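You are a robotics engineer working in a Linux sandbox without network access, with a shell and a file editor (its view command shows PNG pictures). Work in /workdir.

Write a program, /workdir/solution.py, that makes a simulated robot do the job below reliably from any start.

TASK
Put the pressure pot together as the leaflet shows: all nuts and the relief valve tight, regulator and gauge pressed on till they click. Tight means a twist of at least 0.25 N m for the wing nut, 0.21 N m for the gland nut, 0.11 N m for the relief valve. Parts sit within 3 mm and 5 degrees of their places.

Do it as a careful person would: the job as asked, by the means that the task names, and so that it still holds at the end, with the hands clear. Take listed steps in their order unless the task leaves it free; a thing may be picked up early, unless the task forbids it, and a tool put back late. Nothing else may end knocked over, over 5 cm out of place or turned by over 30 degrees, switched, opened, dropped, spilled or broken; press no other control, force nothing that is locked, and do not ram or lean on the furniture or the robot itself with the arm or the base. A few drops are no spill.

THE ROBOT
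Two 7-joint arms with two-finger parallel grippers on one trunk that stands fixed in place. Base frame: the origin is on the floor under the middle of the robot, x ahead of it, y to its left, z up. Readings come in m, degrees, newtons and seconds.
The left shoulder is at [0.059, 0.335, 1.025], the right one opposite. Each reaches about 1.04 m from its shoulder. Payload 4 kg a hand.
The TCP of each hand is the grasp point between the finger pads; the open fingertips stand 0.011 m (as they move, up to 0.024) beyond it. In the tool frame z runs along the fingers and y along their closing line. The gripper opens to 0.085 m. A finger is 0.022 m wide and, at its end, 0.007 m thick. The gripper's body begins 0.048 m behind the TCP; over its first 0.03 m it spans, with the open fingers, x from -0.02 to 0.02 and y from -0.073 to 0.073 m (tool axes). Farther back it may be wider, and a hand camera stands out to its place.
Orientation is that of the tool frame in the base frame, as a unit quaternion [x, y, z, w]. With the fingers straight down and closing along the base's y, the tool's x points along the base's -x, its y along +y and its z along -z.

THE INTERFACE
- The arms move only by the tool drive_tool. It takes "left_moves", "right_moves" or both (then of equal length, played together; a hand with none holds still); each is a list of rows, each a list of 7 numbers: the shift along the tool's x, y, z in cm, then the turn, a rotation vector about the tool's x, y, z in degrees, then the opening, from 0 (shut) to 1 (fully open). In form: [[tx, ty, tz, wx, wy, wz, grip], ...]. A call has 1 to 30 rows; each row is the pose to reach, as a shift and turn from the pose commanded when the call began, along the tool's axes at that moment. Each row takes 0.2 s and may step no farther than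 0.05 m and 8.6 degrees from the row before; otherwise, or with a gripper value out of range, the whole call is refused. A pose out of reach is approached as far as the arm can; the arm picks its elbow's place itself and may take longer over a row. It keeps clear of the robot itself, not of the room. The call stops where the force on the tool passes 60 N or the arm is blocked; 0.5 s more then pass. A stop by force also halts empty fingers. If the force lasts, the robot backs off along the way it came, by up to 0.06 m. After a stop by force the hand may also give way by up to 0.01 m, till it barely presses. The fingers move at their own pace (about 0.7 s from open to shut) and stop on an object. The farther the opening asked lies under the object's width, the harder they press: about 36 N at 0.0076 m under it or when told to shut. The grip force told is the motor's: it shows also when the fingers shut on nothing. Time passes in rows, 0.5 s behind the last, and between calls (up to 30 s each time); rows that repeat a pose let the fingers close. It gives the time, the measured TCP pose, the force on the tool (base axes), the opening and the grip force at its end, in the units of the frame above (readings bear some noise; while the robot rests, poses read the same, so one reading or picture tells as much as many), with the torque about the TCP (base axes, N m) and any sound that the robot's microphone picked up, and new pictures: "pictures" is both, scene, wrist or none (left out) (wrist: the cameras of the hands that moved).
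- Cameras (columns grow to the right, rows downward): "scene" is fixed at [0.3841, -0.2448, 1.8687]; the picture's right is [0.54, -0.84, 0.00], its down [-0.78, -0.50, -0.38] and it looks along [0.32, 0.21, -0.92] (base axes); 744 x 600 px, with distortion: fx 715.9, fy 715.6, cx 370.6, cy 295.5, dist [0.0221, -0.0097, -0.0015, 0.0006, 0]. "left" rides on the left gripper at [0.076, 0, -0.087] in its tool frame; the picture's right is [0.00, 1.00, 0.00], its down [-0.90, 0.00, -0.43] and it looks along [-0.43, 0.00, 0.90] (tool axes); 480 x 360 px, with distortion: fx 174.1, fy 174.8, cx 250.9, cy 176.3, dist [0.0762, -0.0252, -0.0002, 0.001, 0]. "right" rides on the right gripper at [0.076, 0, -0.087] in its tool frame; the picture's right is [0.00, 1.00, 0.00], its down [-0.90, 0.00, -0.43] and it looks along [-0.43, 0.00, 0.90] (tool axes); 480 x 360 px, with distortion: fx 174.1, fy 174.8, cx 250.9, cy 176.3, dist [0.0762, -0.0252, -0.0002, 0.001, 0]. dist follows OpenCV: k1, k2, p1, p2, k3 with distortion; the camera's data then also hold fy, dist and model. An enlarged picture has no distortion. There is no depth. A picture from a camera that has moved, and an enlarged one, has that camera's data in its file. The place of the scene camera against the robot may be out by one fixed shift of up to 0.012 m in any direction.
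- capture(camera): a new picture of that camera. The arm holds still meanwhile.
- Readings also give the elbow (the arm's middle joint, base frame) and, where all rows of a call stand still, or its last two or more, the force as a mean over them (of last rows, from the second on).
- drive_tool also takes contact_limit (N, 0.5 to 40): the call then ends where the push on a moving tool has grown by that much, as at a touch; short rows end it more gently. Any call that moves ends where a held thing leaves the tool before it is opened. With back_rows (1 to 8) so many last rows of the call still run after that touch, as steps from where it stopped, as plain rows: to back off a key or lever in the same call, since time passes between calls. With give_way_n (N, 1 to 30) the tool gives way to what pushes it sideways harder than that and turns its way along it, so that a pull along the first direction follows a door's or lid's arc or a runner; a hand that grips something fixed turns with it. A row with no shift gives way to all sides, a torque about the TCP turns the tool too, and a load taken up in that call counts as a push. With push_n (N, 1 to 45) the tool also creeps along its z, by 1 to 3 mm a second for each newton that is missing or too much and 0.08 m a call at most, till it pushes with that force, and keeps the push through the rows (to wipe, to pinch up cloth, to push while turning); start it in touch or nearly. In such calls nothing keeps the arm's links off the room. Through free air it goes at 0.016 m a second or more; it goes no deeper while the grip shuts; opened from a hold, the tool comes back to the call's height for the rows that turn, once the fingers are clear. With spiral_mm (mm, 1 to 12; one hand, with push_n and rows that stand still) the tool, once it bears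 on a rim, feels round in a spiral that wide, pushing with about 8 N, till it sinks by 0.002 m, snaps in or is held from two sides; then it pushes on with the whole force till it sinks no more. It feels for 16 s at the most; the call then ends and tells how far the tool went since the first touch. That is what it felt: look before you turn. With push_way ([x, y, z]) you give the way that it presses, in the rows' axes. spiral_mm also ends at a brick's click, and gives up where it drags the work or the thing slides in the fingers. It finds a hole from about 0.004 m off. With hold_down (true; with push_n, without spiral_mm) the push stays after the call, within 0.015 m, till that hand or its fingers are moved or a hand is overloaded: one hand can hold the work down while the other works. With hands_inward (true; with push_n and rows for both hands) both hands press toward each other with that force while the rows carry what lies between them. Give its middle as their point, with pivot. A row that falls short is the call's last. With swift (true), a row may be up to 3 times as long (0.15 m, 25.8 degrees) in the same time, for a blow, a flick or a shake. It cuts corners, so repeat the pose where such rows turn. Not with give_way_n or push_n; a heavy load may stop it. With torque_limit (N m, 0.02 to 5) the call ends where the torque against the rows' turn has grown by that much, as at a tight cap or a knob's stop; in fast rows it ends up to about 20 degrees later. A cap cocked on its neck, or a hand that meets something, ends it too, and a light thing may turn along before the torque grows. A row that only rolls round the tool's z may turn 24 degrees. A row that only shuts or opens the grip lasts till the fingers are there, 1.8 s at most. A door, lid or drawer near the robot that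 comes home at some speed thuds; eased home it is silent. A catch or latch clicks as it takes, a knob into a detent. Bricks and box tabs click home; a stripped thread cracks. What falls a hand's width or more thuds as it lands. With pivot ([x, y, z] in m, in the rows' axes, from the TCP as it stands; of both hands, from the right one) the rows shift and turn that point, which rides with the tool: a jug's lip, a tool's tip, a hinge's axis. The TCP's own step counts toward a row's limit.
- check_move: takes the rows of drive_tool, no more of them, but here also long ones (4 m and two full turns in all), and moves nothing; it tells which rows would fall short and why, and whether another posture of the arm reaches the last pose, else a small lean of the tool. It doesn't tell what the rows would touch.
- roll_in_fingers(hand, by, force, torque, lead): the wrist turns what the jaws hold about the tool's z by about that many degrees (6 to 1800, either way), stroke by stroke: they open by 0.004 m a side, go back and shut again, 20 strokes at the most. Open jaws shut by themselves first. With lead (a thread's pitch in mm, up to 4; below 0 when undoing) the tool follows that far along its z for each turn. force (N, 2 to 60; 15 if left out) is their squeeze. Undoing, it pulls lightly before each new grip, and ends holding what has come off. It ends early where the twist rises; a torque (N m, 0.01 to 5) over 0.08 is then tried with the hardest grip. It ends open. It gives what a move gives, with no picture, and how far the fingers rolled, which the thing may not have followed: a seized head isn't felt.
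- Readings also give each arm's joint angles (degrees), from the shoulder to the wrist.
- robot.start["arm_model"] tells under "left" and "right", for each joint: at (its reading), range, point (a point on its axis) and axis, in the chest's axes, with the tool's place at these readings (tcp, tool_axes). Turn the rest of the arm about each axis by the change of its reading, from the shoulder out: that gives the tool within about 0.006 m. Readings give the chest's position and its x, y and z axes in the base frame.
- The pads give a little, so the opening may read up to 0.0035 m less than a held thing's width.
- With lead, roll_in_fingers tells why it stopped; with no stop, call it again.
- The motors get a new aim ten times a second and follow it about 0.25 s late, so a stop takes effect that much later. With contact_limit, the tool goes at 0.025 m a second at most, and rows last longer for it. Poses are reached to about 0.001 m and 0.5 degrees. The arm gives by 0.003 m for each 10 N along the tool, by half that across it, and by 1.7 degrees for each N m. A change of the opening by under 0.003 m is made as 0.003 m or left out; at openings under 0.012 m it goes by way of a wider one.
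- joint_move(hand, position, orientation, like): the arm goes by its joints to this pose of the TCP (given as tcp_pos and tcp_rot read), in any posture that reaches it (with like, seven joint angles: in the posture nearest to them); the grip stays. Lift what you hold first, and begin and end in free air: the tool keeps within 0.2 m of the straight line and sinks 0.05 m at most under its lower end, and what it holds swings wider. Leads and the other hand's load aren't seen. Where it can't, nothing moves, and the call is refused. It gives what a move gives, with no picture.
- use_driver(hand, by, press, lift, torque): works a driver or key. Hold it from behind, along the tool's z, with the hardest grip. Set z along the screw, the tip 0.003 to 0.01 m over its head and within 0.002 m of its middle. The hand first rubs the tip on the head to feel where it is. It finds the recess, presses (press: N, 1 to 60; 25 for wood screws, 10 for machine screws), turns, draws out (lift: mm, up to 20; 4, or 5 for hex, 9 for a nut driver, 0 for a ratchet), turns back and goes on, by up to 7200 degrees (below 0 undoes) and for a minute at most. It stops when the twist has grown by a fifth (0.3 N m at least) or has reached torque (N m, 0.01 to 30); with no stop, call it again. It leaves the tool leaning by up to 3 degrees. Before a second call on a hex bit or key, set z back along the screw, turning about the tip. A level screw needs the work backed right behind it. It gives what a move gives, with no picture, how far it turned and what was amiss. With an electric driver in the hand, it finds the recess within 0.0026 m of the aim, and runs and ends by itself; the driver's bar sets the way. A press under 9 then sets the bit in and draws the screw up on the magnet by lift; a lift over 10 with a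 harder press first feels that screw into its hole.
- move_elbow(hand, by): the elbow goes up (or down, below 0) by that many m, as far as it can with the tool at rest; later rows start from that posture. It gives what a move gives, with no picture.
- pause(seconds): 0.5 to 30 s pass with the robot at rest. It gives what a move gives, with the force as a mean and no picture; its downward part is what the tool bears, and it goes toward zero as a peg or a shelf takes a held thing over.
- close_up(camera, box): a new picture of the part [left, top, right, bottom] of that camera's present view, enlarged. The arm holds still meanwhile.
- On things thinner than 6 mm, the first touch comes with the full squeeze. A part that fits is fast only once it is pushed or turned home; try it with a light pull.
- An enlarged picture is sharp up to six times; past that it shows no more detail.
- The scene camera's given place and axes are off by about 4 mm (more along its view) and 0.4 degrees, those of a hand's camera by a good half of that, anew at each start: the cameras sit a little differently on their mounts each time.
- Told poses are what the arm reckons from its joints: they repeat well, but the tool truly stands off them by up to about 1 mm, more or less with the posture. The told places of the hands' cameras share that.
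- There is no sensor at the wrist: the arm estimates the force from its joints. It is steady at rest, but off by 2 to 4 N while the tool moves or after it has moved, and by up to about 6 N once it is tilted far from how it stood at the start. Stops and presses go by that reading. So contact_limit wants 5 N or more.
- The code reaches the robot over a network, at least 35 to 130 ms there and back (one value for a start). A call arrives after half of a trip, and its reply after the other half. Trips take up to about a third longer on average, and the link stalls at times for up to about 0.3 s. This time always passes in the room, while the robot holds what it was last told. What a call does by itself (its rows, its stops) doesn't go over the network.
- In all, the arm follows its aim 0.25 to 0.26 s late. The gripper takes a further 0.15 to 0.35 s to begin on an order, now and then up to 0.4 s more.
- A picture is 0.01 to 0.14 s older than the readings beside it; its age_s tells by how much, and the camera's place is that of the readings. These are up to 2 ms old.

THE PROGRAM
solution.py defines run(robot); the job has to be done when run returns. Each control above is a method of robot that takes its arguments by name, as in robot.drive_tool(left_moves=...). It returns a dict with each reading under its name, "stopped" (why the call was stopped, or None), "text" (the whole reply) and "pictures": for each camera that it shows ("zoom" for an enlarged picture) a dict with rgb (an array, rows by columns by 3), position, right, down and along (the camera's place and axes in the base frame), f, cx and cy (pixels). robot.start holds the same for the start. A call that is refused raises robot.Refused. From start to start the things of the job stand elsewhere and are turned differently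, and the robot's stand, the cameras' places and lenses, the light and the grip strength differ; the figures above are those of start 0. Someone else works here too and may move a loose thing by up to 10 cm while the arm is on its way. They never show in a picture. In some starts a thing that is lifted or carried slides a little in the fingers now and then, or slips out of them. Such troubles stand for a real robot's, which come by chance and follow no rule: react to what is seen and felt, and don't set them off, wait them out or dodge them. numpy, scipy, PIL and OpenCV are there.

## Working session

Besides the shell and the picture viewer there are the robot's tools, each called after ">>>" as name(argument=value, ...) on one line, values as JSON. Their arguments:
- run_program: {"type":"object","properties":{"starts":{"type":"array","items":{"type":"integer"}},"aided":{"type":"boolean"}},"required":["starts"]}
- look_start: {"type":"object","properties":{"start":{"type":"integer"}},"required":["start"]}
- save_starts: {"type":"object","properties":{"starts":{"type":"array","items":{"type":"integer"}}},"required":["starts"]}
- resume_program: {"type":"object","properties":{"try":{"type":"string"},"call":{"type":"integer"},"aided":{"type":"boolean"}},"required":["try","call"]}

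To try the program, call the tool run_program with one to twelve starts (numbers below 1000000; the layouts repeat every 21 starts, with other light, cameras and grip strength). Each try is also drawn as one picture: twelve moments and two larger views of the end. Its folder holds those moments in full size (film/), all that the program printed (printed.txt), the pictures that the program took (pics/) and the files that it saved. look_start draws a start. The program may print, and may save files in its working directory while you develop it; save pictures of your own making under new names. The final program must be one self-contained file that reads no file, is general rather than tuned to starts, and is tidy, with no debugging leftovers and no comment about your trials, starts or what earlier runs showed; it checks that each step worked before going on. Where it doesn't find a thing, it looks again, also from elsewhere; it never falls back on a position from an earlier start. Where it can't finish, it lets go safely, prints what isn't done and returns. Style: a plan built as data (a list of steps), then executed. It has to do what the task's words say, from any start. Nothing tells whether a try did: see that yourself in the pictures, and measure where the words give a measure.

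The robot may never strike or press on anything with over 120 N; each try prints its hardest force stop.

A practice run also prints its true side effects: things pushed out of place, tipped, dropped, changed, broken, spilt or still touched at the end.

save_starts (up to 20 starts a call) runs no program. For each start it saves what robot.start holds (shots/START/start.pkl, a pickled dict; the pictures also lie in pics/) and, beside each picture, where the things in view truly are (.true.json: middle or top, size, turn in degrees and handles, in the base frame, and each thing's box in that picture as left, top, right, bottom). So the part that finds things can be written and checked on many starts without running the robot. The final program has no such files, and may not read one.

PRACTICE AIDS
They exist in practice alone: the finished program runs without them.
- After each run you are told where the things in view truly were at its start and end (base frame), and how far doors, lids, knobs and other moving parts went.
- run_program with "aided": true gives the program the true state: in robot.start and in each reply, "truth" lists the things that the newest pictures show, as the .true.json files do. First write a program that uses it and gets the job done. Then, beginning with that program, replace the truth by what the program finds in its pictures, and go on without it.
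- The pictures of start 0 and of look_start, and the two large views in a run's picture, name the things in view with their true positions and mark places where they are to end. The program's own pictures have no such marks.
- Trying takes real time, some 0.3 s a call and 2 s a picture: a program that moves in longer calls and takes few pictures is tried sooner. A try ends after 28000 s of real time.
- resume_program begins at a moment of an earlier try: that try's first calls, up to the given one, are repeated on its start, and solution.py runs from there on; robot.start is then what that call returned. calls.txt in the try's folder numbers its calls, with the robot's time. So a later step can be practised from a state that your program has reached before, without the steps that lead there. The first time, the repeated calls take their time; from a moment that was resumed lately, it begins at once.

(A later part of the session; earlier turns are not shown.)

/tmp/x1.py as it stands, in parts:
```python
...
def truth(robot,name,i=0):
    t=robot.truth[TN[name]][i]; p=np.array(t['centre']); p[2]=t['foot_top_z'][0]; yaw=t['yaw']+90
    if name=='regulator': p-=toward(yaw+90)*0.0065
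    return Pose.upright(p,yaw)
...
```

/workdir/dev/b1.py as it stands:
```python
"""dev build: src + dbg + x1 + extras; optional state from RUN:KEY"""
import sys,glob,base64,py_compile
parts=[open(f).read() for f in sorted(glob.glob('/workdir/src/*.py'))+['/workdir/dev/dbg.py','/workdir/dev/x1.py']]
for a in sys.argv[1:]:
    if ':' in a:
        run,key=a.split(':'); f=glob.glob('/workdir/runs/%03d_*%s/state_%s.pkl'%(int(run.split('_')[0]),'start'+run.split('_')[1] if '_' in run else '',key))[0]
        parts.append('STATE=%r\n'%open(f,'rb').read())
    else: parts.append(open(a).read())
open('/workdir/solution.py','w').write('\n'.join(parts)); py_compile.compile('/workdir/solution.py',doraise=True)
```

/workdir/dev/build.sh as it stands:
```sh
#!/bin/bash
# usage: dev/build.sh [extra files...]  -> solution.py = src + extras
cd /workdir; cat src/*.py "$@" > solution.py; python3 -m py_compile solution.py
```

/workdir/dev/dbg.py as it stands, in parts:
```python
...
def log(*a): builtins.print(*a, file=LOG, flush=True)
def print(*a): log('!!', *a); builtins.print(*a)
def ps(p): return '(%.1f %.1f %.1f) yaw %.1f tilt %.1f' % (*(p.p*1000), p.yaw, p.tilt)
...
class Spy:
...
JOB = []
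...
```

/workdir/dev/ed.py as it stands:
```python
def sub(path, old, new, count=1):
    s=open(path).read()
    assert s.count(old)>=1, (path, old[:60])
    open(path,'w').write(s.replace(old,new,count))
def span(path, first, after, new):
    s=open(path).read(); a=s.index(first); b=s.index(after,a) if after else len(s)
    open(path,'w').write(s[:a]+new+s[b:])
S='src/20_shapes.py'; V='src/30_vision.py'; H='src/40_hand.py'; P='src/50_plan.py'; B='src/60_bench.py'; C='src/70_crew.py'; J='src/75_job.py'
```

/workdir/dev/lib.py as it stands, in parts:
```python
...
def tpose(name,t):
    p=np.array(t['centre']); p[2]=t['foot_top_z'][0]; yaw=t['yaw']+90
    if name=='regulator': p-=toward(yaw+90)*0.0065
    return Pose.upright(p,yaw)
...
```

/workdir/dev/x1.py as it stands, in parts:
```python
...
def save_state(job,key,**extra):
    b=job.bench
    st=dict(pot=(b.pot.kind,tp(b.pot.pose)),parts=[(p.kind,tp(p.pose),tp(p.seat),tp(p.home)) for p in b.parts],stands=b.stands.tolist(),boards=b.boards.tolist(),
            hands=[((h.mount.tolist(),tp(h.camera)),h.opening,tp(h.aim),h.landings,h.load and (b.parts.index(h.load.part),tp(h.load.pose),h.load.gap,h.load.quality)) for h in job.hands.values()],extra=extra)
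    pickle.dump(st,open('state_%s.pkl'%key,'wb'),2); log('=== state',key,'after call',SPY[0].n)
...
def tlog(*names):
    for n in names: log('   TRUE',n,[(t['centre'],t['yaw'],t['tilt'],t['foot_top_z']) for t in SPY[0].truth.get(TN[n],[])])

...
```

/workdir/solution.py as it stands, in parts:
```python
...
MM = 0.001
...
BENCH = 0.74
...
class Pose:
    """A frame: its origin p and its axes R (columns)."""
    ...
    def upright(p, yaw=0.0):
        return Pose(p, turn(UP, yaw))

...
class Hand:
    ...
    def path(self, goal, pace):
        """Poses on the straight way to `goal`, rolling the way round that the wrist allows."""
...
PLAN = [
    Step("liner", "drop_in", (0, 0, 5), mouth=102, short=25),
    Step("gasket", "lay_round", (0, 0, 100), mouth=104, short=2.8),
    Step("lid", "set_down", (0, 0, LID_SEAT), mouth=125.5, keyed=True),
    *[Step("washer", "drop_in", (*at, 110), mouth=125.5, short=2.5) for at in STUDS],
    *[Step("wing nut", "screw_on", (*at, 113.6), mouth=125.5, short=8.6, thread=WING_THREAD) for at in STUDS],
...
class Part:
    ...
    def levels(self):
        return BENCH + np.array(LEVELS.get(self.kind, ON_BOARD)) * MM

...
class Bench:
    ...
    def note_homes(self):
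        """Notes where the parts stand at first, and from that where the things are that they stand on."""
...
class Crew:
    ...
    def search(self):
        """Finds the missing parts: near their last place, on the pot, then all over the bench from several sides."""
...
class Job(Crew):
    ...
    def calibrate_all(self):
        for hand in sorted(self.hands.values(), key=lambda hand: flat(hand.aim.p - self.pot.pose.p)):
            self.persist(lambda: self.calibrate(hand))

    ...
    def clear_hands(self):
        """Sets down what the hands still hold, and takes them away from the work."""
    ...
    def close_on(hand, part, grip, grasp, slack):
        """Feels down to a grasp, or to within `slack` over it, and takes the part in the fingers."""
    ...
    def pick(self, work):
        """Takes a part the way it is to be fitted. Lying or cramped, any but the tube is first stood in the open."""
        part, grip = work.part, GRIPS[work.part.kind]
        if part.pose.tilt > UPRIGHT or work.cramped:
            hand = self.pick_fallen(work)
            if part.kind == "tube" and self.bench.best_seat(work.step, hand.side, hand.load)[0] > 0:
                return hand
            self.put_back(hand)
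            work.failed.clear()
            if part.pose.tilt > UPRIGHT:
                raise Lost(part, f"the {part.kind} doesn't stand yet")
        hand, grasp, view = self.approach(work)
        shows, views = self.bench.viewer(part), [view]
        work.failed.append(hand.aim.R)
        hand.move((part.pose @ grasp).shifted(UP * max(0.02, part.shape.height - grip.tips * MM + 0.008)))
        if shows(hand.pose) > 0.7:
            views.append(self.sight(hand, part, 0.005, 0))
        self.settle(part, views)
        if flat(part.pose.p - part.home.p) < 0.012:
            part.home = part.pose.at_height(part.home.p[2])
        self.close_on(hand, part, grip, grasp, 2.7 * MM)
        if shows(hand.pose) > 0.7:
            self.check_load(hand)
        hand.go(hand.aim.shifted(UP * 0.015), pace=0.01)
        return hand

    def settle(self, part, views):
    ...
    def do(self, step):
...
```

View /tmp/m213.png

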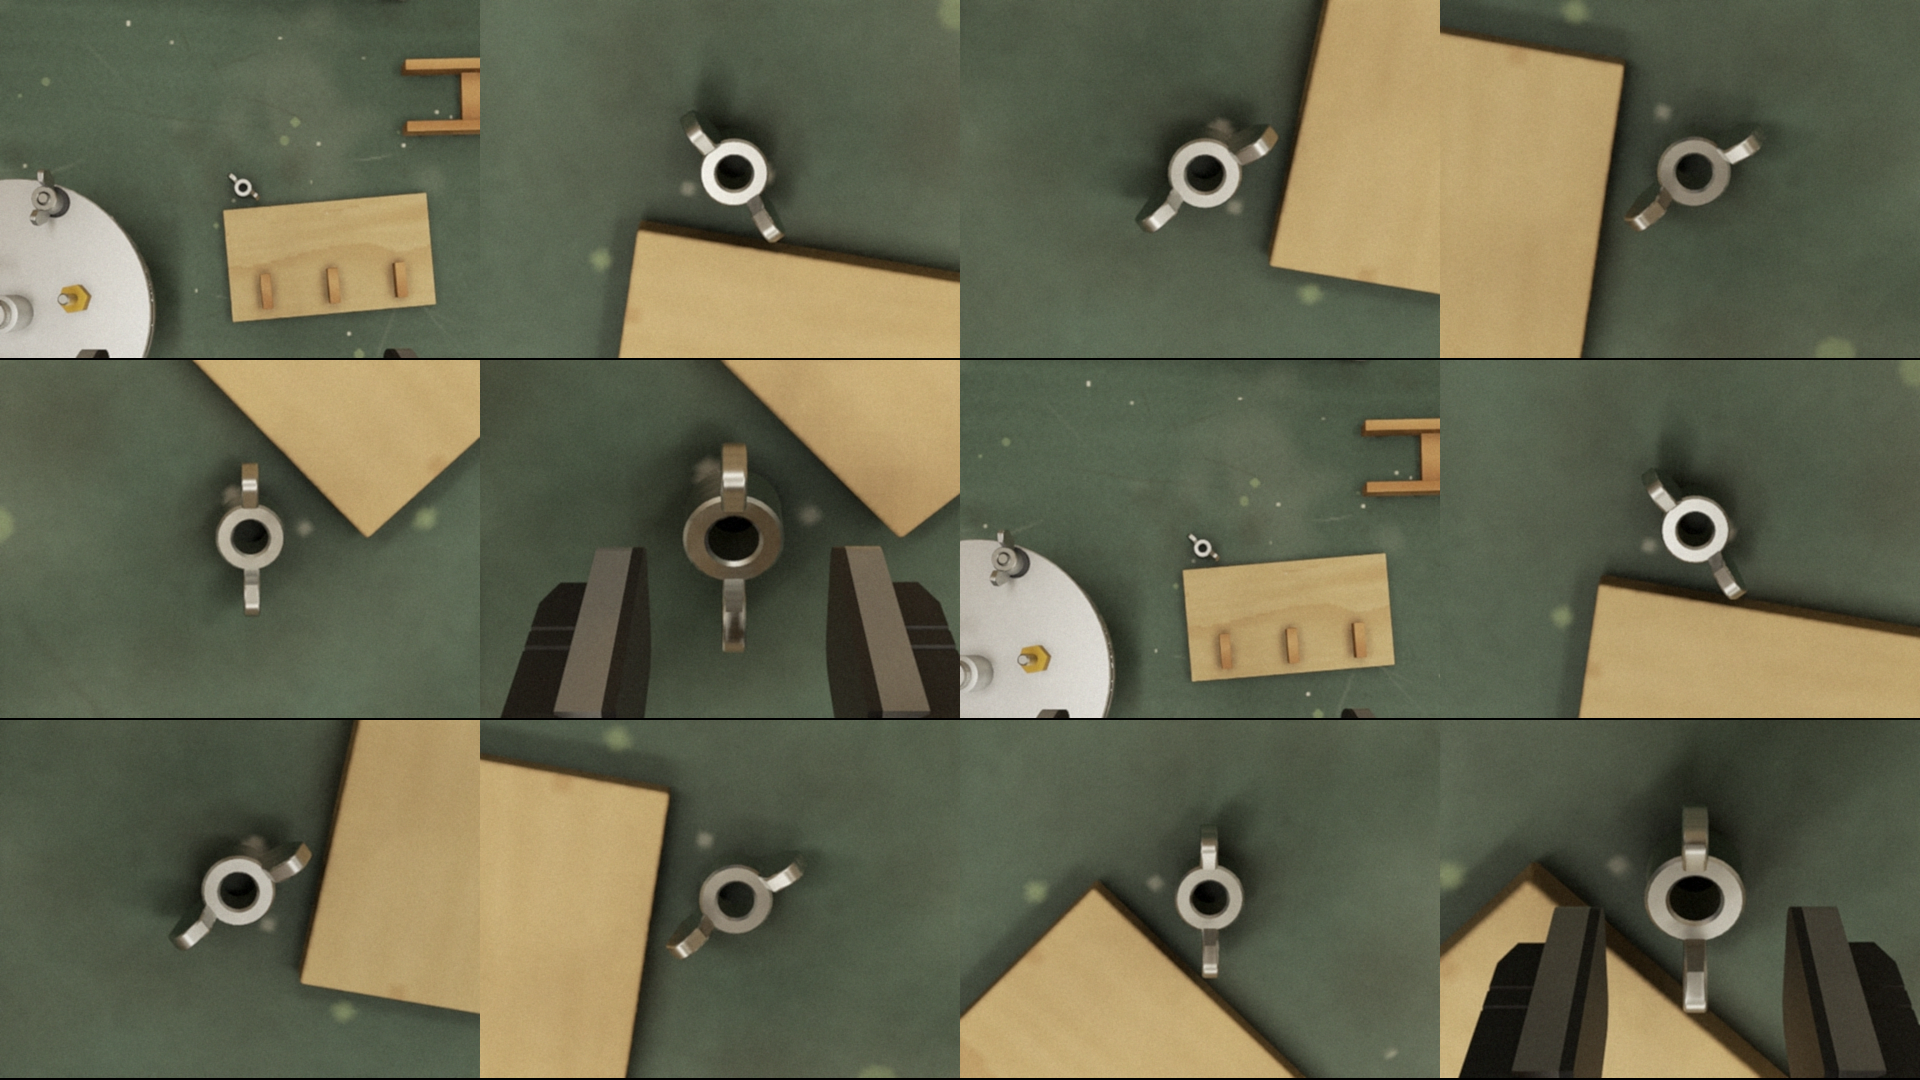

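```bash
cd /workdir; sed -n 891,1060p solution.py; grep -n "boards\|\.rims\|\.stands" solution.py
```

```text
# ---------------------------------------------------------------- what stands on the bench

FRONT = 0.495                                        # the bench's edge
LEVELS = {"pot": (0,), "closed pot": (0,), "liner": (0,), "lid": (0,), "gasket": (12, 0), "washer": (16, 8, 0)}
ON_BOARD = (8, 0)                                    # mm over the bench at which the parts can rest
DECKS = {"pot": 102, "closed pot": LID_SEAT + 6}     # and on the pot
ANY_TILT = (22, 45, 68, 90)                          # degrees at which they can lean or lie
TILTS = {"liner": (90,), "gasket": (7, 15, 25), "lid": (7, 15, 25), "washer": (20, 40), "wing nut": (25, 90, 126),
         "tube": (60, 88), "gland nut": (*ANY_TILT, 180), "gauge": (*ANY_TILT, 180)}
STEADY = {"wing nut": 24, "gland nut": 15}           # degrees of tilt from which they drop back upright
UPRIGHT = 6                                          # degrees of tilt that don't count


@dataclass(eq=False)
class Part:
    kind: str
    pose: Pose = None            # where it was last seen
    missing: bool = True         # whether it has to be looked for
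    home: Pose = None            # where it stood at first
    seat: Pose = None            # where it sits in the pot's frame, once it is fitted

    @property
    def shape(self):
        return SHAPES[self.kind]

    @property
    def big(self):
        return self.shape.radius > 0.05

    @property
    def levels(self):
        return BENCH + np.array(LEVELS.get(self.kind, ON_BOARD)) * MM

    @property
    def tilts(self):
        return TILTS.get(self.kind, ANY_TILT)

    @property
    def grip(self):
        """How it is taken where it leans, lies or is hemmed in."""
        if self.kind == "wing nut" and self.pose.tilt < UPRIGHT:
            return BY_WING
        return ACROSS_WINGS if self.kind == "wing nut" and abs(self.pose.R[2, 0]) > 0.6 else GRIPS[self.kind]

    @property
    def waist(self):
        return self.pose(UP * self.grip.waist * MM)

    @property
    def leeway(self):
        """How far off a first glimpse of it may be."""
        return 0.045 if self.kind == "tube" else 0.018

    def resting(self, spot, R):
        """Its pose at rest over a spot, with these axes."""
        return Pose(spot - [*(R @ self.shape.middle)[:2], outline(self.shape, Pose(R=R))[:, 2].min()], R)

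    def fallen(self, spot, tilts):
        """The poses in which it may lean or lie over a spot."""
        poses = []
        for tilt in tilts:
            tilted = self.resting(np.zeros(3), turn((0, 1, 0), tilt))
            girth = 2 * np.pi * self.shape.extent * np.sin(np.radians(tilt))
            count = 1 if tilt % 180 == 0 else 8 + int(girth / (4 * MM))
            poses += [Pose.upright(spot, yaw) @ tilted for yaw in np.arange(count) * 360 / count]
        return poses


def cylinders(shape, pose):
    """Upright cylinders (x, y, r, z0, z1) that hold a part at that pose."""
    pieces = [(x, y, r, a, b) for x, y, r, z0, z1 in shape.solids
              for cuts in [np.linspace(z0, z1, 2 + int((z1 - z0) * flat(pose.R[:, 2]) / r))]
              for a, b in zip(cuts, cuts[1:])]
    x, y, r, z0, z1 = np.transpose(pieces)
    low, high = pose(np.column_stack([x, y, z0])), pose(np.column_stack([x, y, z1]))
    rim = r * flat(pose.R[:, 2])
    return np.column_stack([(low + high)[:, :2] / 2, r + np.hypot(*(high - low)[:, :2].T) / 2,
                            np.minimum(low[:, 2], high[:, 2]) - rim, np.maximum(low[:, 2], high[:, 2]) + rim])


def clearance(points, obstacles):
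    """The least distance from these points to upright cylinders; below 0 inside."""
    middle = points.mean(0)
    near = np.hypot(*(obstacles[:, :2] - middle[:2]).T) - obstacles[:, 2] < np.ptp(points[:, :2], axis=0).max() + 0.03
    if not near.any():
        return 0.03
    x, y, r, z0, z1 = obstacles[near].T[:, :, None]
    side = np.hypot(points[:, 0] - x, points[:, 1] - y) - r
    ends = np.maximum(z0 - points[:, 2], points[:, 2] - z1)
    return float(min(0.03, np.where((side > 0) & (ends > 0), np.hypot(side, ends), np.maximum(side, ends)).min()))


def rim_of(middle, along, length, width):
    """The rim of a low board, as upright cylinders."""
    corners = Pose.upright(middle, heading(along))(CORNERS * [length / 2 - 0.01, width / 2 - 0.01, 0])
    return [[x, y, 0.01, 0, BENCH + 0.007] for a, b in zip(corners[[0, 1, 3, 2]], corners[[1, 3, 2, 0]])
            for x, y, _ in np.linspace(a, b, int(flat(a - b) / 0.01))]


def grasp_on(grip, yaw, lean, side=1, aside=0):
    """The tool's pose in the frame of a part that it grips."""
    R = tool_axes(yaw, lean)
    depth = 7.0 if lean else 2.0                     # of the pad's point that comes to lie on the part's axis
    height = grip.tips + 11 * np.sin(np.radians(abs(lean))) + depth * np.cos(np.radians(lean))
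    pad = UP * height + R[:, 1] * side * grip.wall + toward(yaw) * aside
    return Pose(pad * MM - R[:, 2] * (tip_length(grip.width * MM) - depth * MM), R)


def headroom(tool, over=0.022):
    """How far the hand's body keeps above what stands that far `over` the bench; below 0 if it slants too much."""
    points = hand_points(FULL)
    return min(tool(points[points[:, 2] < -0.045])[:, 2].min() - BENCH - over, (tool.tilt - 123) * MM)


def righted(load, now):
    """The most upright axes with which a hand can leave its load, now at that pose, on the bench."""
    steady = STEADY.get(load.part.kind, 0)
    for tilt in sorted({0, steady / 2, steady, *(90,) * (now.tilt > 110)}):
        R = turn((0, 1, 0), tilt) @ turn(UP, -heading(load.pose.R[2]))
        if headroom(load.part.resting(UP * BENCH, R) @ load.pose.inverse(), 0.006) > 0:
            return R
    return now.R


def shunned(tool, failed):
    """What it counts against a tool's pose that its fingers closed the same way in grasps that failed."""
    return 25 * sum(int(abs(along) > 0.85) + int(along > 0.85) for along in (R[:, 1] @ tool.R[:, 1] for R in failed))


class Bench:
    """Where the things are, and where the hands have room among them."""

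    def __init__(self):
        self.pot = Part("pot")
        self.parts = [Part(step.kind) for step in PLAN]
        self.stands = np.zeros((0, 5))               # what holds the tube and the washers
        self.boards = np.zeros((0, 5))               # what the other parts wait on
        self.rims = np.zeros((0, 5))                 # of those boards, going by the parts on them

    def note_homes(self):
        """Notes where the parts stand at first, and from that where the things are that they stand on."""
        for part in self.parts:
            part.home = part.pose
        washers, nuts, (tube,), (gauge,) = (
            np.array([part.home.p * [1, 1, 0] for part in self.parts if part.kind == kind])
            for kind in ("washer", "wing nut", "tube", "gauge"))
        middle = np.vstack([washers, nuts]).mean(0)
        along, across, _ = np.linalg.svd(np.vstack([washers, nuts]) - middle)[2]
        bars = [[*(washer + across * off * MM)[:2], 0.0055, 0, BENCH + 0.016]
                for washer in washers for off in range(-12, 13, 6)]
        self.stands = np.array([[*tube[:2], 0.035, 0, BENCH + 0.045], *bars])
        self.boards = np.array([[*part.home.p[:2], part.shape.radius + 0.035, 0, BENCH + 0.022]
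                                for part in self.parts if part.levels[0] > BENCH])
        self.rims = np.array(rim_of(middle, along, 0.2, 0.11)
                             + rim_of(tube + unit(gauge - tube) * 0.12, gauge - tube, 0.29, 0.07))

    @property
    def deck(self):
        """The middle of the pot's top."""
        return self.pot.pose.at_height(BENCH + DECKS[self.pot.kind] * MM).p

    def on_pot(self, part):
        """Whether a loose part lies on the pot or in it."""
        return part.pose.p[2] > BENCH + 0.08 or flat(part.pose.p - self.pot.pose.p) < 0.03

    def cuts_pot(self, kind, pose):
        """Whether a part at that pose would reach through the pot's wall."""
        x, y, z = self.pot.pose.inverse()(outline(SHAPES[kind], pose)).T
1028:        self.stands = np.zeros((0, 5))               # what holds the tube and the washers
1029:        self.boards = np.zeros((0, 5))               # what the other parts wait on
1030:        self.rims = np.zeros((0, 5))                 # of those boards, going by the parts on them
1043:        self.stands = np.array([[*tube[:2], 0.035, 0, BENCH + 0.045], *bars])
1044:        self.boards = np.array([[*part.home.p[:2], part.shape.radius + 0.035, 0, BENCH + 0.022]
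1046:        self.rims = np.array(rim_of(middle, along, 0.2, 0.11)
1075:        return np.vstack([self.stands, self.solids(but)]) * [1, 1, 1, 0, 1]
1100:        taken, bulk = np.vstack([self.obstacles(), self.boards]), part.big * (part.shape.radius - 0.03)
1113:                        for solids in (self.obstacles(but), self.rims))
1136:        for thing in sorted(np.vstack([self.obstacles(but), self.boards]), key=lambda thing: thing[4]):
1161:        margins = [spot[0] - FRONT - 0.06, 5 * (np.hypot(*(self.rims[:, :2] - spot[:2]).T).min() - 0.08)]
```

```bash
cd /workdir; cat dev/dbg.py; cat dev/x1.py; sed -n 1,40p dev/slip2.py; ls runs | tail -30
```

```text
# ---- development logging
import pickle, time, builtins, traceback
np.set_printoptions(suppress=True, precision=4, linewidth=220)
LOG = open('log.txt', 'w')
def log(*a): builtins.print(*a, file=LOG, flush=True)
def print(*a): log('!!', *a); builtins.print(*a)
def ps(p): return '(%.1f %.1f %.1f) yaw %.1f tilt %.1f' % (*(p.p*1000), p.yaw, p.tilt)
SPY = [None]
class Spy:
    def __init__(s, robot):
        s.r = robot; s.start = robot.start; s.Refused = robot.Refused; s.n = 0; s.limit = 1e9; s.truth = {}; s.note(robot.start); SPY[0] = s; s.fresh = {}
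        if 'left' not in (robot.start.get('pictures') or {}) or 'right' not in robot.start['pictures']:
            s.start = dict(s.pause(seconds=0.5)); s.start['pictures'] = {c: s.capture(camera=c)['pictures'][c] for c in ('left', 'right', 'scene')}
    def note(s, r):
        seen = {}
        for t in r.get('truth', []) or []: seen.setdefault(t['name'], []).append(t)
        if r.get('pictures'): s.fresh = seen
        s.truth.update(seen)
    def __getattr__(s, name):
        def f(**k):
            if s.n > s.limit and name == 'close_up': raise TimeoutError('too many calls')
            r = getattr(s.r, name)(**k); s.n += 1; s.note(r); s.last = list(r['pictures'].values())[0] if r.get('pictures') else None
            h = k.get('hand') or ('left' if 'left_moves' in k else 'right' if 'right_moves' in k else None)
            if h:
                R = Rotation.from_quat(r[h+'_tcp_rot']).as_matrix(); sw, yw = swing_and_twist(R)
                opts = ' '.join('%s=%.3g' % (a[:3], b) for a, b in k.items() if not a.endswith('_moves') and a != 'hand' and b and not isinstance(b, list))
                extra = ' | '.join(l for l in r['text'].split('\n') if not l.startswith(('t:', 'left_', 'right_', 'chest', 'right joints allow', 'left joints allow')))
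                extra = re.sub(r'stopped in row (\d+) \(\w+ hand\): the (force|torque) (on the tool changed|grew).*?(\||$)', r'STOP-\2 row \1 ', extra)
                log('  #%d t%.0f %s %s %s' % (s.n, r['t'], h[0], name if name != 'drive_tool' else 'n%d' % len(k[h+'_moves']), opts), '(%.1f %.1f %.1f)' % tuple(np.array(r[h+'_tcp_pos'])*1000), 'yaw%.1f ln%.1f' % (yw, np.degrees(np.linalg.norm(sw))),
                    'F %.0f %.0f %.0f' % tuple(r[h+'_contact_force']), 'Mz %.2f' % r[h+'_moment'][2], 'gap%.1f/%.0f' % (r[h+'_finger_gap']*1000, r[h+'_grasp_force']), 'q%.0f,%.0f,%.0f,%.0f' % tuple(np.array(r[h+'_joint angles'])[[0,1,3,6]]), extra)
            return r
        return f
TN={'pot':'pressure pot','closed pot':'pressure pot','liner':'pot liner','gasket':'lid gasket','lid':'pot lid','tube':'pick-up tube','washer':'clamp washer','wing nut':'wing nut','gland nut':'gland nut','valve':'relief valve','regulator':'air regulator','gauge':'air gauge'}
def tpose(name, t):
    p=np.array(t['centre']); p[2]=t['foot_top_z'][0]; yaw=t['yaw']+90
    if name=='regulator': p-=toward(yaw+90)*0.0065
    return Pose.upright(p,yaw)
def versus(name, pose):
    ts = SPY[0].fresh.get(TN.get(name), [])
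    if not ts: return ''
    t = min(ts, key=lambda t: flat(np.array(t['centre']) - pose.p)); q = tpose(name, t)
    return 'TRUE%+.1f%+.1f%+.1f y%+.0f t%.0f' % (*((q.p - pose.p) * 1000), wrap(q.yaw - pose.yaw, SHAPES[name].period) * (SHAPES[name].marks is not None), t['tilt'])
_fit = fit; NFIT = [0]; QUIET = [0]
def fit(views, shape, pose, *a, **k):
    r = _fit(views, shape, pose, *a, **k)
    if QUIET[0]: return r
    name = [n for n, s in (*SHAPES.items(), *FALLEN.items()) if s is shape]; name = name[0] if name else '?'
    import sys; who = sys._getframe(1).f_code.co_name
    if who == 'check_pot' and name == '?': return r
    if who == 'pot_follows':
        L = sys._getframe(1).f_locals
        if 'seen' not in L or (abs(wrap(L['before'].yaw - L['seen'].pose.yaw)) < 1.5 and r.quality > 0.5): return r
        log('  follows q%.2f/%.2f turn %.1f' % (L['seen'].quality, r.quality, wrap(L['before'].yaw - L['seen'].pose.yaw)), 'd%+.1f%+.1f' % tuple((L['seen'].pose.p - L['before'].p)[:2] * 1000), versus(name, L['seen'].pose))
        return r
    if who == '<genexpr>': TRIES.append((views, shape, pose, r)); return r
    NFIT[0] += 1; show(views, shape, pose, r, who, name); return r
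TRIES = []
def flush(who):
    if TRIES:
        views, shape, pose, r = max(TRIES, key=lambda t: t[3].quality); pose = TRIES[0][2]
        log('  tries', ' '.join('%.2f' % t[3].quality for t in TRIES)); NFIT[0] += 1; TRIES.clear()
        show(views, shape, pose, r, who, [n for n, s in SHAPES.items() if s is shape][0])
def show(views, shape, pose, r, who, name):
    log('  fit%d %s %s' % (NFIT[0], who, name), ps(r.pose), 'q%.2f' % r.quality, 'd%+.1f%+.1f%+.1f' % tuple((r.pose.p - pose.p) * 1000), versus(name, r.pose))
    for i, view in enumerate(views[-1:]):
        im = np.ascontiguousarray(view.rgb[..., ::-1]); e = seen_edges(view, shape, r.pose)
        for u in view.project(r.pose(e[:, :3])): cv2.circle(im, tuple(int(round(c * 16)) for c in np.clip(u, -999, 9999)), 8, (255, 0, 255), -1, cv2.LINE_AA, 4)
        cv2.putText(im, '%d %s %s q%.2f' % (NFIT[0], who, name, r.quality), (4, 16), 0, 0.5, (0, 255, 255), 1)
        cv2.imwrite('fit%03d_%d.jpg' % (NFIT[0], i), im, [cv2.IMWRITE_JPEG_QUALITY, 88])
_scan = scan
def scan(*a, **k):
    r = _scan(*a, **k)
    if not QUIET[0]: log('  scan %.2f' % r[0][0])
    return r
_cand = Crew.candidates
def candidates(*a):
    QUIET[0] = 1
    try: return _cand(*a)
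    finally: QUIET[0] = 0
Crew.candidates = candidates
def true_line(kind, pose):
    ts = SPY[0].truth.get(TN[kind], []); m = pose(SHAPES[kind].middle)
    if not ts: return ''
    t = min(ts, key=lambda t: flat(np.array(t['centre']) - m))
    return 'TRUE%+.1f%+.1f%+.1f t%.0f' % (*((np.array(t['centre']) - m) * 1000), t['tilt'])
_assign = Crew.assign
def assign(self, found):
    parts = self.missing; first = not any(p.home for p in parts)
    if not first: log('  cands', *['%s %.2f%s (%.0f %.0f %.0f) t%.0f;' % (f.kind, f.score, 'x' * int(self.explained(f)), *(f.middle * 1000), f.pose.tilt) for f in sorted(found, key=lambda f: -f.score)[:4]])
    _assign(self, found); SPY[0].fresh = SPY[0].truth
    for kind in {p.kind: 0 for p in parts} if first else ():
        mine = [p.pose for p in parts if p.kind == kind and not p.missing]
        c = sorted([f for f in found if f.kind == kind], key=lambda f: -f.score)
        log('  assign', kind, *['%.2f %s' % (max([f.score for f in c if flat(f.pose.p - p.p) < 0.012] or [0]), versus(kind, p) or ps(p)) for p in mine], '| next', ['%.2f (%.0f %.0f)' % (f.score, *(f.pose.p[:2]*1000)) for f in c if all(flat(f.pose.p - p.p) > 0.012 for p in mine)][:1])
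Crew.assign = assign
_make_out = make_out
def make_out(views, part):
    QUIET[0] = 1
    try: r = _make_out(views, part)
    finally: QUIET[0] = 0
    NFIT[0] += 1; log('  made out', part.kind, 'q%.2f' % r.quality, ps(r.pose), true_line(part.kind, r.pose)); show(views[:1], FALLEN[part.kind], r.pose, r, 'make_out', part.kind)
    return r
def traced(cls, name):
    f = getattr(cls, name)
    def g(self, *a, **k):
        if name not in ('check_load','check_pot','sight_seated'): log('>', name, *[getattr(getattr(x, 'step', x), 'kind', None) or getattr(x, 'side', '') for x in a])
        try: return f(self, *a, **k)
        finally: flush(name)
    setattr(cls, name, g)
for n in 'check_load check_pot sight_seated run_round carry search calibrate draw_pot pick line_up inspect recover screw_on press_on put_back tighten grip_again push_on_top examine pick_fallen'.split():
    if hasattr(Job, n): traced(Job, n)
JOB = []
_look = Hand.look; LOOKS = open('looks.pkl', 'wb')
def look(self, points, others, past_load=True):
    v = _look(self, points, others, past_load); spy = SPY[0]
    import sys; f = sys._getframe(1); who = []
    while f and len(who) < 6: who.append(f.f_code.co_name); f = f.f_back
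    pickle.dump(dict(n=spy.n, side=self.side, tool=(self.pose.p, self.pose.R), told=(v.told.p, v.told.R), mount=self.mount, gap=self.gap, who=who, truth=spy.fresh, pot=JOB and JOB[0].pot.pose and (JOB[0].pot.pose.p, JOB[0].pot.pose.R), aim=(self.aim.p, self.aim.R),
                     load=self.load and (self.load.part.kind, self.load.pose.p, self.load.pose.R), pic={k: x for k, x in spy.last.items() if k != 'rgb'},
                     jpg=cv2.imencode('.jpg', v.rgb[..., ::-1], [cv2.IMWRITE_JPEG_QUALITY, 97])[1].tobytes()), LOOKS); LOOKS.flush()
    return v
Hand.look = look

def tp(p): return None if p is None else (p.p.tolist(),p.R.tolist())
def fp(t): return None if t is None else Pose(*t)
def save_state(job,key,**extra):
    b=job.bench
    st=dict(pot=(b.pot.kind,tp(b.pot.pose)),parts=[(p.kind,tp(p.pose),tp(p.seat),tp(p.home)) for p in b.parts],stands=b.stands.tolist(),boards=b.boards.tolist(),
            hands=[((h.mount.tolist(),tp(h.camera)),h.opening,tp(h.aim),h.landings,h.load and (b.parts.index(h.load.part),tp(h.load.pose),h.load.gap,h.load.quality)) for h in job.hands.values()],extra=extra)
    pickle.dump(st,open('state_%s.pkl'%key,'wb'),2); log('=== state',key,'after call',SPY[0].n)
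def load_state(job):
    st=pickle.loads(STATE); b=job.bench; b.pot.kind=st['pot'][0]; b.pot.pose=fp(st['pot'][1]); b.pot.missing=False; b.parts=[Part(k,fp(a),False,fp(h[0] if h else a),fp(c)) for k,a,c,*h in st['parts']]; b.stands=np.array(st['stands']); renote(b)
    for h,(m,o,a,l,ld) in zip(job.hands.values(),st['hands']): h.mount,h.camera,h.opening,h.aim,h.landings,h.load=*((np.array(m[0]),fp(m[1])) if len(m)==2 else (np.array(m),CAMERA)),o,fp(a),l,ld and Load(b.parts[ld[0]],fp(ld[1]),ld[2],ld[-1])
    return st['extra']
def tlog(*names):
    for n in names: log('   TRUE',n,[(t['centre'],t['yaw'],t['tilt'],t['foot_top_z']) for t in SPY[0].truth.get(TN[n],[])])

def renote(b):
    poses=[p.pose for p in b.parts]
    for p in b.parts: p.pose=p.home
    b.note_homes()
    for p,q in zip(b.parts,poses): p.pose=q

# fault injection: let go of each part once over its place (while lowering, or just before)
RNG=[None]; DROPPED=set(); INPUT=[False]
def drop(hand,why):
    load,o=hand.load,hand.opening; log('DROP',load.part.kind,why,ps(hand.pose@load.pose))
    hand.load=None; hand.set_fingers(load.gap+0.010); hand.go(hand.aim.shifted(UP*0.04)); hand.load=load; hand.set_fingers(o); hand.check_hold(); log('DROP still held')
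_line_up=Job.line_up
def line_up(self,hand,step,seat):
    goal=_line_up(self,hand,step,seat); load=hand.load; rng=RNG[0]
    if id(load.part) in DROPPED or step.kind in globals().get('NODROP',()): return goal
    DROPPED.add(id(load.part)); u=rng.random()
    if u<(P_ASIDE if step.kind in globals().get('ASIDES',('liner','gasket','washer')) else 0): drop(hand,'aside')
    elif u<P_DROP:
        rise=(step.mouth-step.at[2])*MM; h=rng.uniform(step.short*MM+0.002,rise+0.012)
        hand.go(goal.shifted(UP*(rise+0.012))@load.pose.inverse(),pace=0.02); hand.touch(goal.shifted(UP*h)@load.pose.inverse()); drop(hand,'at %.1f over seat, mouth %.1f'%(h/MM,rise/MM))
    return goal
Job.line_up=line_up
_lip=Job.look_in_place
def look_in_place(self,work,hand,seat):
    _lip(self,work,hand,seat); log('GATE',work.part.kind,'on' if work.part.seat else 'off'); tlog(work.part.kind,'pot')
Job.look_in_place=look_in_place
def run(robot):
    robot=Spy(robot); robot.limit=globals().get('LIMIT',1e9); job=Job(robot); JOB.append(job); first=0
    RNG[0]=np.random.default_rng(int(abs(robot.start['left_tcp_pos'][0])*1e6)+globals().get('SEED',0))
    try:
        if 'STATE' in globals(): first=load_state(job)['next']
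        else: job.prepare(); save_state(job,0,next=0)
        for i,step in list(enumerate(PLAN))[first:globals().get('LAST',99)]:
            n=robot.n; job.do(step); log('RESULT',i,step.kind,'ok',robot.n-n); save_state(job,i+1,next=i+1)
        log('ALL DONE')
    except Exception:
        log('FAILED',traceback.format_exc()); builtins.print('FAILED')
    job.clear_hands()
050_start206
050_start207
050_start208
050_start209
050_start211
051_start203
051_start204
051_start205
051_start206
051_start210
051_start211
052_start203
052_start205
052_start206
052_start207
052_start208
052_start209
053_start203
054_start212
054_start213
054_start214
054_start215
054_start216
054_start217
054_start218
054_start219
054_start220
054_start221
054_start222
054_start223
```

```bash
cd /workdir; python3 - <<'E'
import sys; sys.path.insert(0,'dev')
from ed import *
sub(J,"""        self.close_on(hand, part, grip, grasp, 2.7 * MM)
""","""        try:
            self.close_on(hand, part, grip, grasp, 2.7 * MM)
        except Lost:
            work.cramped = len(work.failed) > 1 and part.grip is not grip         # then its other grip has its turn
            raise
""")
E
bash dev/build.sh; diff solution.py dev/solution_054.py; awk 'length>120' solution.py | wc -l
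```

```text
1873,1877c1873
<         try:
<             self.close_on(hand, part, grip, grasp, 2.7 * MM)
<         except Lost:
<             work.cramped = len(work.failed) > 1 and part.grip is not grip         # then its other grip has its turn
<             raise
---
>         self.close_on(hand, part, grip, grasp, 2.7 * MM)
0
```

>>> run_program(starts=[213])

```text
start 213: the program ran to its end; ended at 1831 s after 1118 calls; force stops 0; side effects: none; picture: runs/055_start213/film.png
truly, at the start (base frame, m): pressure pot middle [0.68, 0.002, 0.803], turned -86.0 degrees; pot liner middle [0.784, -0.181, 0.787], turned -91.0 degrees; lid gasket middle [0.773, -0.396, 0.754], turned -89.0 degrees; pot lid middle [0.773, 0.281, 0.757], turned -106.0 degrees; pick-up tube middle [0.587, 0.424, 0.824], turned -93.0 degrees; clamp washer middle [0.581, -0.189, 0.758], turned -85.0 degrees; clamp washer middle [0.587, -0.254, 0.758], turned -85.0 degrees; clamp washer middle [0.592, -0.319, 0.758], turned -85.0 degrees; wing nut middle [0.636, -0.185, 0.758], turned -85.0 degrees; wing nut middle [0.642, -0.249, 0.758], turned -85.0 degrees; wing nut middle [0.647, -0.314, 0.758], turned -85.0 degrees; gland nut middle [0.584, 0.361, 0.756], turned -93.0 degrees; relief valve middle [0.581, 0.309, 0.766], turned -93.0 degrees; air regulator middle [0.579, 0.261, 0.777], turned -93.0 degrees; air gauge middle [0.575, 0.194, 0.766], turned -93.0 degrees; fittings block middle [0.581, 0.304, 0.762], turned -93.0 degrees
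truly, at the end (base frame, m): pressure pot middle [0.584, -0.019, 0.803], turned -120.0 degrees; pot liner middle [0.584, -0.02, 0.792], turned -134.0 degrees; lid gasket middle [0.583, -0.018, 0.842], turned -103.0 degrees; pot lid middle [0.585, -0.019, 0.861], turned -120.0 degrees; pick-up tube middle [0.585, -0.019, 0.832], turned -153.0 degrees; clamp washer middle [0.656, -0.061, 0.852], turned -133.0 degrees; clamp washer middle [0.585, 0.064, 0.852], turned -103.0 degrees; clamp washer middle [0.512, -0.06, 0.852], turned -83.0 degrees; wing nut middle [0.656, -0.061, 0.864], turned 163.0 degrees; wing nut middle [0.584, 0.064, 0.864], turned -114.0 degrees; wing nut middle [0.512, -0.061, 0.864], turned -4.0 degrees; gland nut middle [0.585, -0.019, 0.878], turned -115.0 degrees; relief valve middle [0.545, 0.004, 0.876], turned -78.0 degrees; air regulator middle [0.628, 0.007, 0.887], turned -120.0 degrees; air gauge middle [0.586, -0.064, 0.876], turned -120.0 degrees; fittings block middle [0.581, 0.304, 0.762], turned -93.0 degrees
trouble: the liner isn't where it was
trouble: the washer slid in the fingers
trouble: the washer slipped out of the fingers
trouble: the valve slid in the fingers
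trouble: the valve slid in the fingers
trouble: the gauge slid in the fingers
the pressure pot is put together
```

```bash
cd /workdir; cp solution.py dev/solution_055.py; cat > dev/stuck213.py <<'E'

def run(robot):
    robot=Spy(robot); job=Job(robot); JOB.append(job); b=job.bench
    xy=[(0.784,-0.181,-91),(0.773,-0.396,-89),(0.773,0.281,-106),(0.581,-0.189,-85),(0.587,-0.254,-85),(0.592,-0.319,-85),
        (0.642,-0.249,-85),(0.647,-0.314,-85),(0.636,-0.185,-85),(0.587,0.424,-93),(0.584,0.361,-93),(0.581,0.309,-93),(0.575,0.194,-93),(0.579,0.255,-93)]
    try:
        for p,(x,y,a) in zip(b.parts,xy): p.pose=Pose.upright(np.array([x,y,p.levels[0]]),a+90); p.missing=False
        b.note_homes()
        for p,step in zip(b.parts[:8],PLAN): p.seat=Pose.upright(np.array(step.at)*MM,0); p.pose=None
        b.pot.kind='closed pot'; b.pot.missing=False; b.pot.pose=tpose('pot',robot.truth['pressure pot'][0]); log('pot',ps(b.pot.pose)); tlog('wing nut')
        nut=b.parts[8]; nut.pose=Pose.upright(np.array([0.683,-0.167,BENCH])); nut.missing=True
        job.search(); job.calibrate_all(); save_state(job,8,next=8)
        job.do(PLAN[8]); log('ALL DONE'); builtins.print('step done')
    except Exception:
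        log('FAILED',traceback.format_exc()); builtins.print('FAILED')
    job.clear_hands()
E
python3 dev/b1.py dev/stuck213.py; tail -3 runs/054_start213/calls.txt
```

```text
855 1546.3 s drive_tool
856 1548.1 s drive_tool
857 1551.4 s drive_tool
```

>>> resume_program(try="054_start213", call=856, aided=true)

```text
start 213: the program ran to its end; ended at 2009 s after 241 calls; force stops 0; side effects: none; picture: runs/056_start213/film.png
truly, at the start (base frame, m): pressure pot middle [0.68, 0.002, 0.803], turned -86.0 degrees; pot liner middle [0.784, -0.181, 0.787], turned -91.0 degrees; lid gasket middle [0.773, -0.396, 0.754], turned -89.0 degrees; pot lid middle [0.773, 0.281, 0.757], turned -106.0 degrees; pick-up tube middle [0.587, 0.424, 0.824], turned -93.0 degrees; clamp washer middle [0.581, -0.189, 0.758], turned -85.0 degrees; clamp washer middle [0.587, -0.254, 0.758], turned -85.0 degrees; clamp washer middle [0.592, -0.319, 0.758], turned -85.0 degrees; wing nut middle [0.636, -0.185, 0.758], turned -85.0 degrees; wing nut middle [0.642, -0.249, 0.758], turned -85.0 degrees; wing nut middle [0.647, -0.314, 0.758], turned -85.0 degrees; gland nut middle [0.584, 0.361, 0.756], turned -93.0 degrees; relief valve middle [0.581, 0.309, 0.766], turned -93.0 degrees; air regulator middle [0.579, 0.261, 0.777], turned -93.0 degrees; air gauge middle [0.575, 0.194, 0.766], turned -93.0 degrees; fittings block middle [0.581, 0.304, 0.762], turned -93.0 degrees
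truly, at the end (base frame, m): pressure pot middle [0.573, -0.012, 0.803], turned -118.0 degrees; pot lid middle [0.573, -0.012, 0.861], turned -118.0 degrees; pick-up tube middle [0.587, 0.424, 0.824], turned -93.0 degrees; clamp washer middle [0.646, -0.052, 0.852], turned -101.0 degrees; clamp washer middle [0.569, 0.071, 0.852], turned -92.0 degrees; clamp washer middle [0.502, -0.056, 0.852], turned -79.0 degrees; wing nut middle [0.646, -0.051, 0.864], turned 162.0 degrees; wing nut middle [0.569, 0.071, 0.864], turned -106.0 degrees; wing nut middle [0.502, -0.056, 0.864], turned -154.0 degrees; gland nut middle [0.584, 0.361, 0.756], turned -93.0 degrees; relief valve middle [0.581, 0.309, 0.766], turned -93.0 degrees; air regulator middle [0.579, 0.261, 0.777], turned -93.0 degrees; air gauge middle [0.575, 0.194, 0.766], turned -93.0 degrees; fittings block middle [0.581, 0.304, 0.762], turned -93.0 degrees; nut board middle [0.615, -0.251, 0.748], turned -85.0 degrees
trouble: the fingers met something beside the wing nut
trouble: the fingers met something beside the wing nut
trouble: the wing nut slid in the fingers
step done
```

```bash
cd /workdir; grep -n "^>\|^!!\|ALL DONE\|FAILED" runs/056_start213/log.txt | cut -c1-100 | head -50; bash dev/build.sh; cmp solution.py dev/solution_055.py && echo clean; rm -rf dev/src_055; cp -r src dev/src_055; grep -c "log(\|pickle\|open(" solution.py
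```

```text
3:> search
6:> examine wing nut 
13:> calibrate right
22:> calibrate left
33:> screw_on wing nut
34:> pick wing nut
47:!! trouble: the fingers met something beside the wing nut
48:> recover
49:> search
53:> examine wing nut 
60:> screw_on wing nut
61:> pick wing nut
73:!! trouble: the fingers met something beside the wing nut
74:> recover
75:> search
80:> examine wing nut 
87:> screw_on wing nut
88:> pick wing nut
89:> pick_fallen wing nut
97:> put_back right
120:> line_up right wing nut 
121:> carry right 
128:!! trouble: the wing nut slid in the fingers
129:> recover
130:> put_back right
143:> search
144:> screw_on wing nut
145:> pick wing nut
160:> line_up right wing nut 
161:> carry right 
174:> tighten wing nut  
233:> inspect wing nut
239:ALL DONE
clean
2
```

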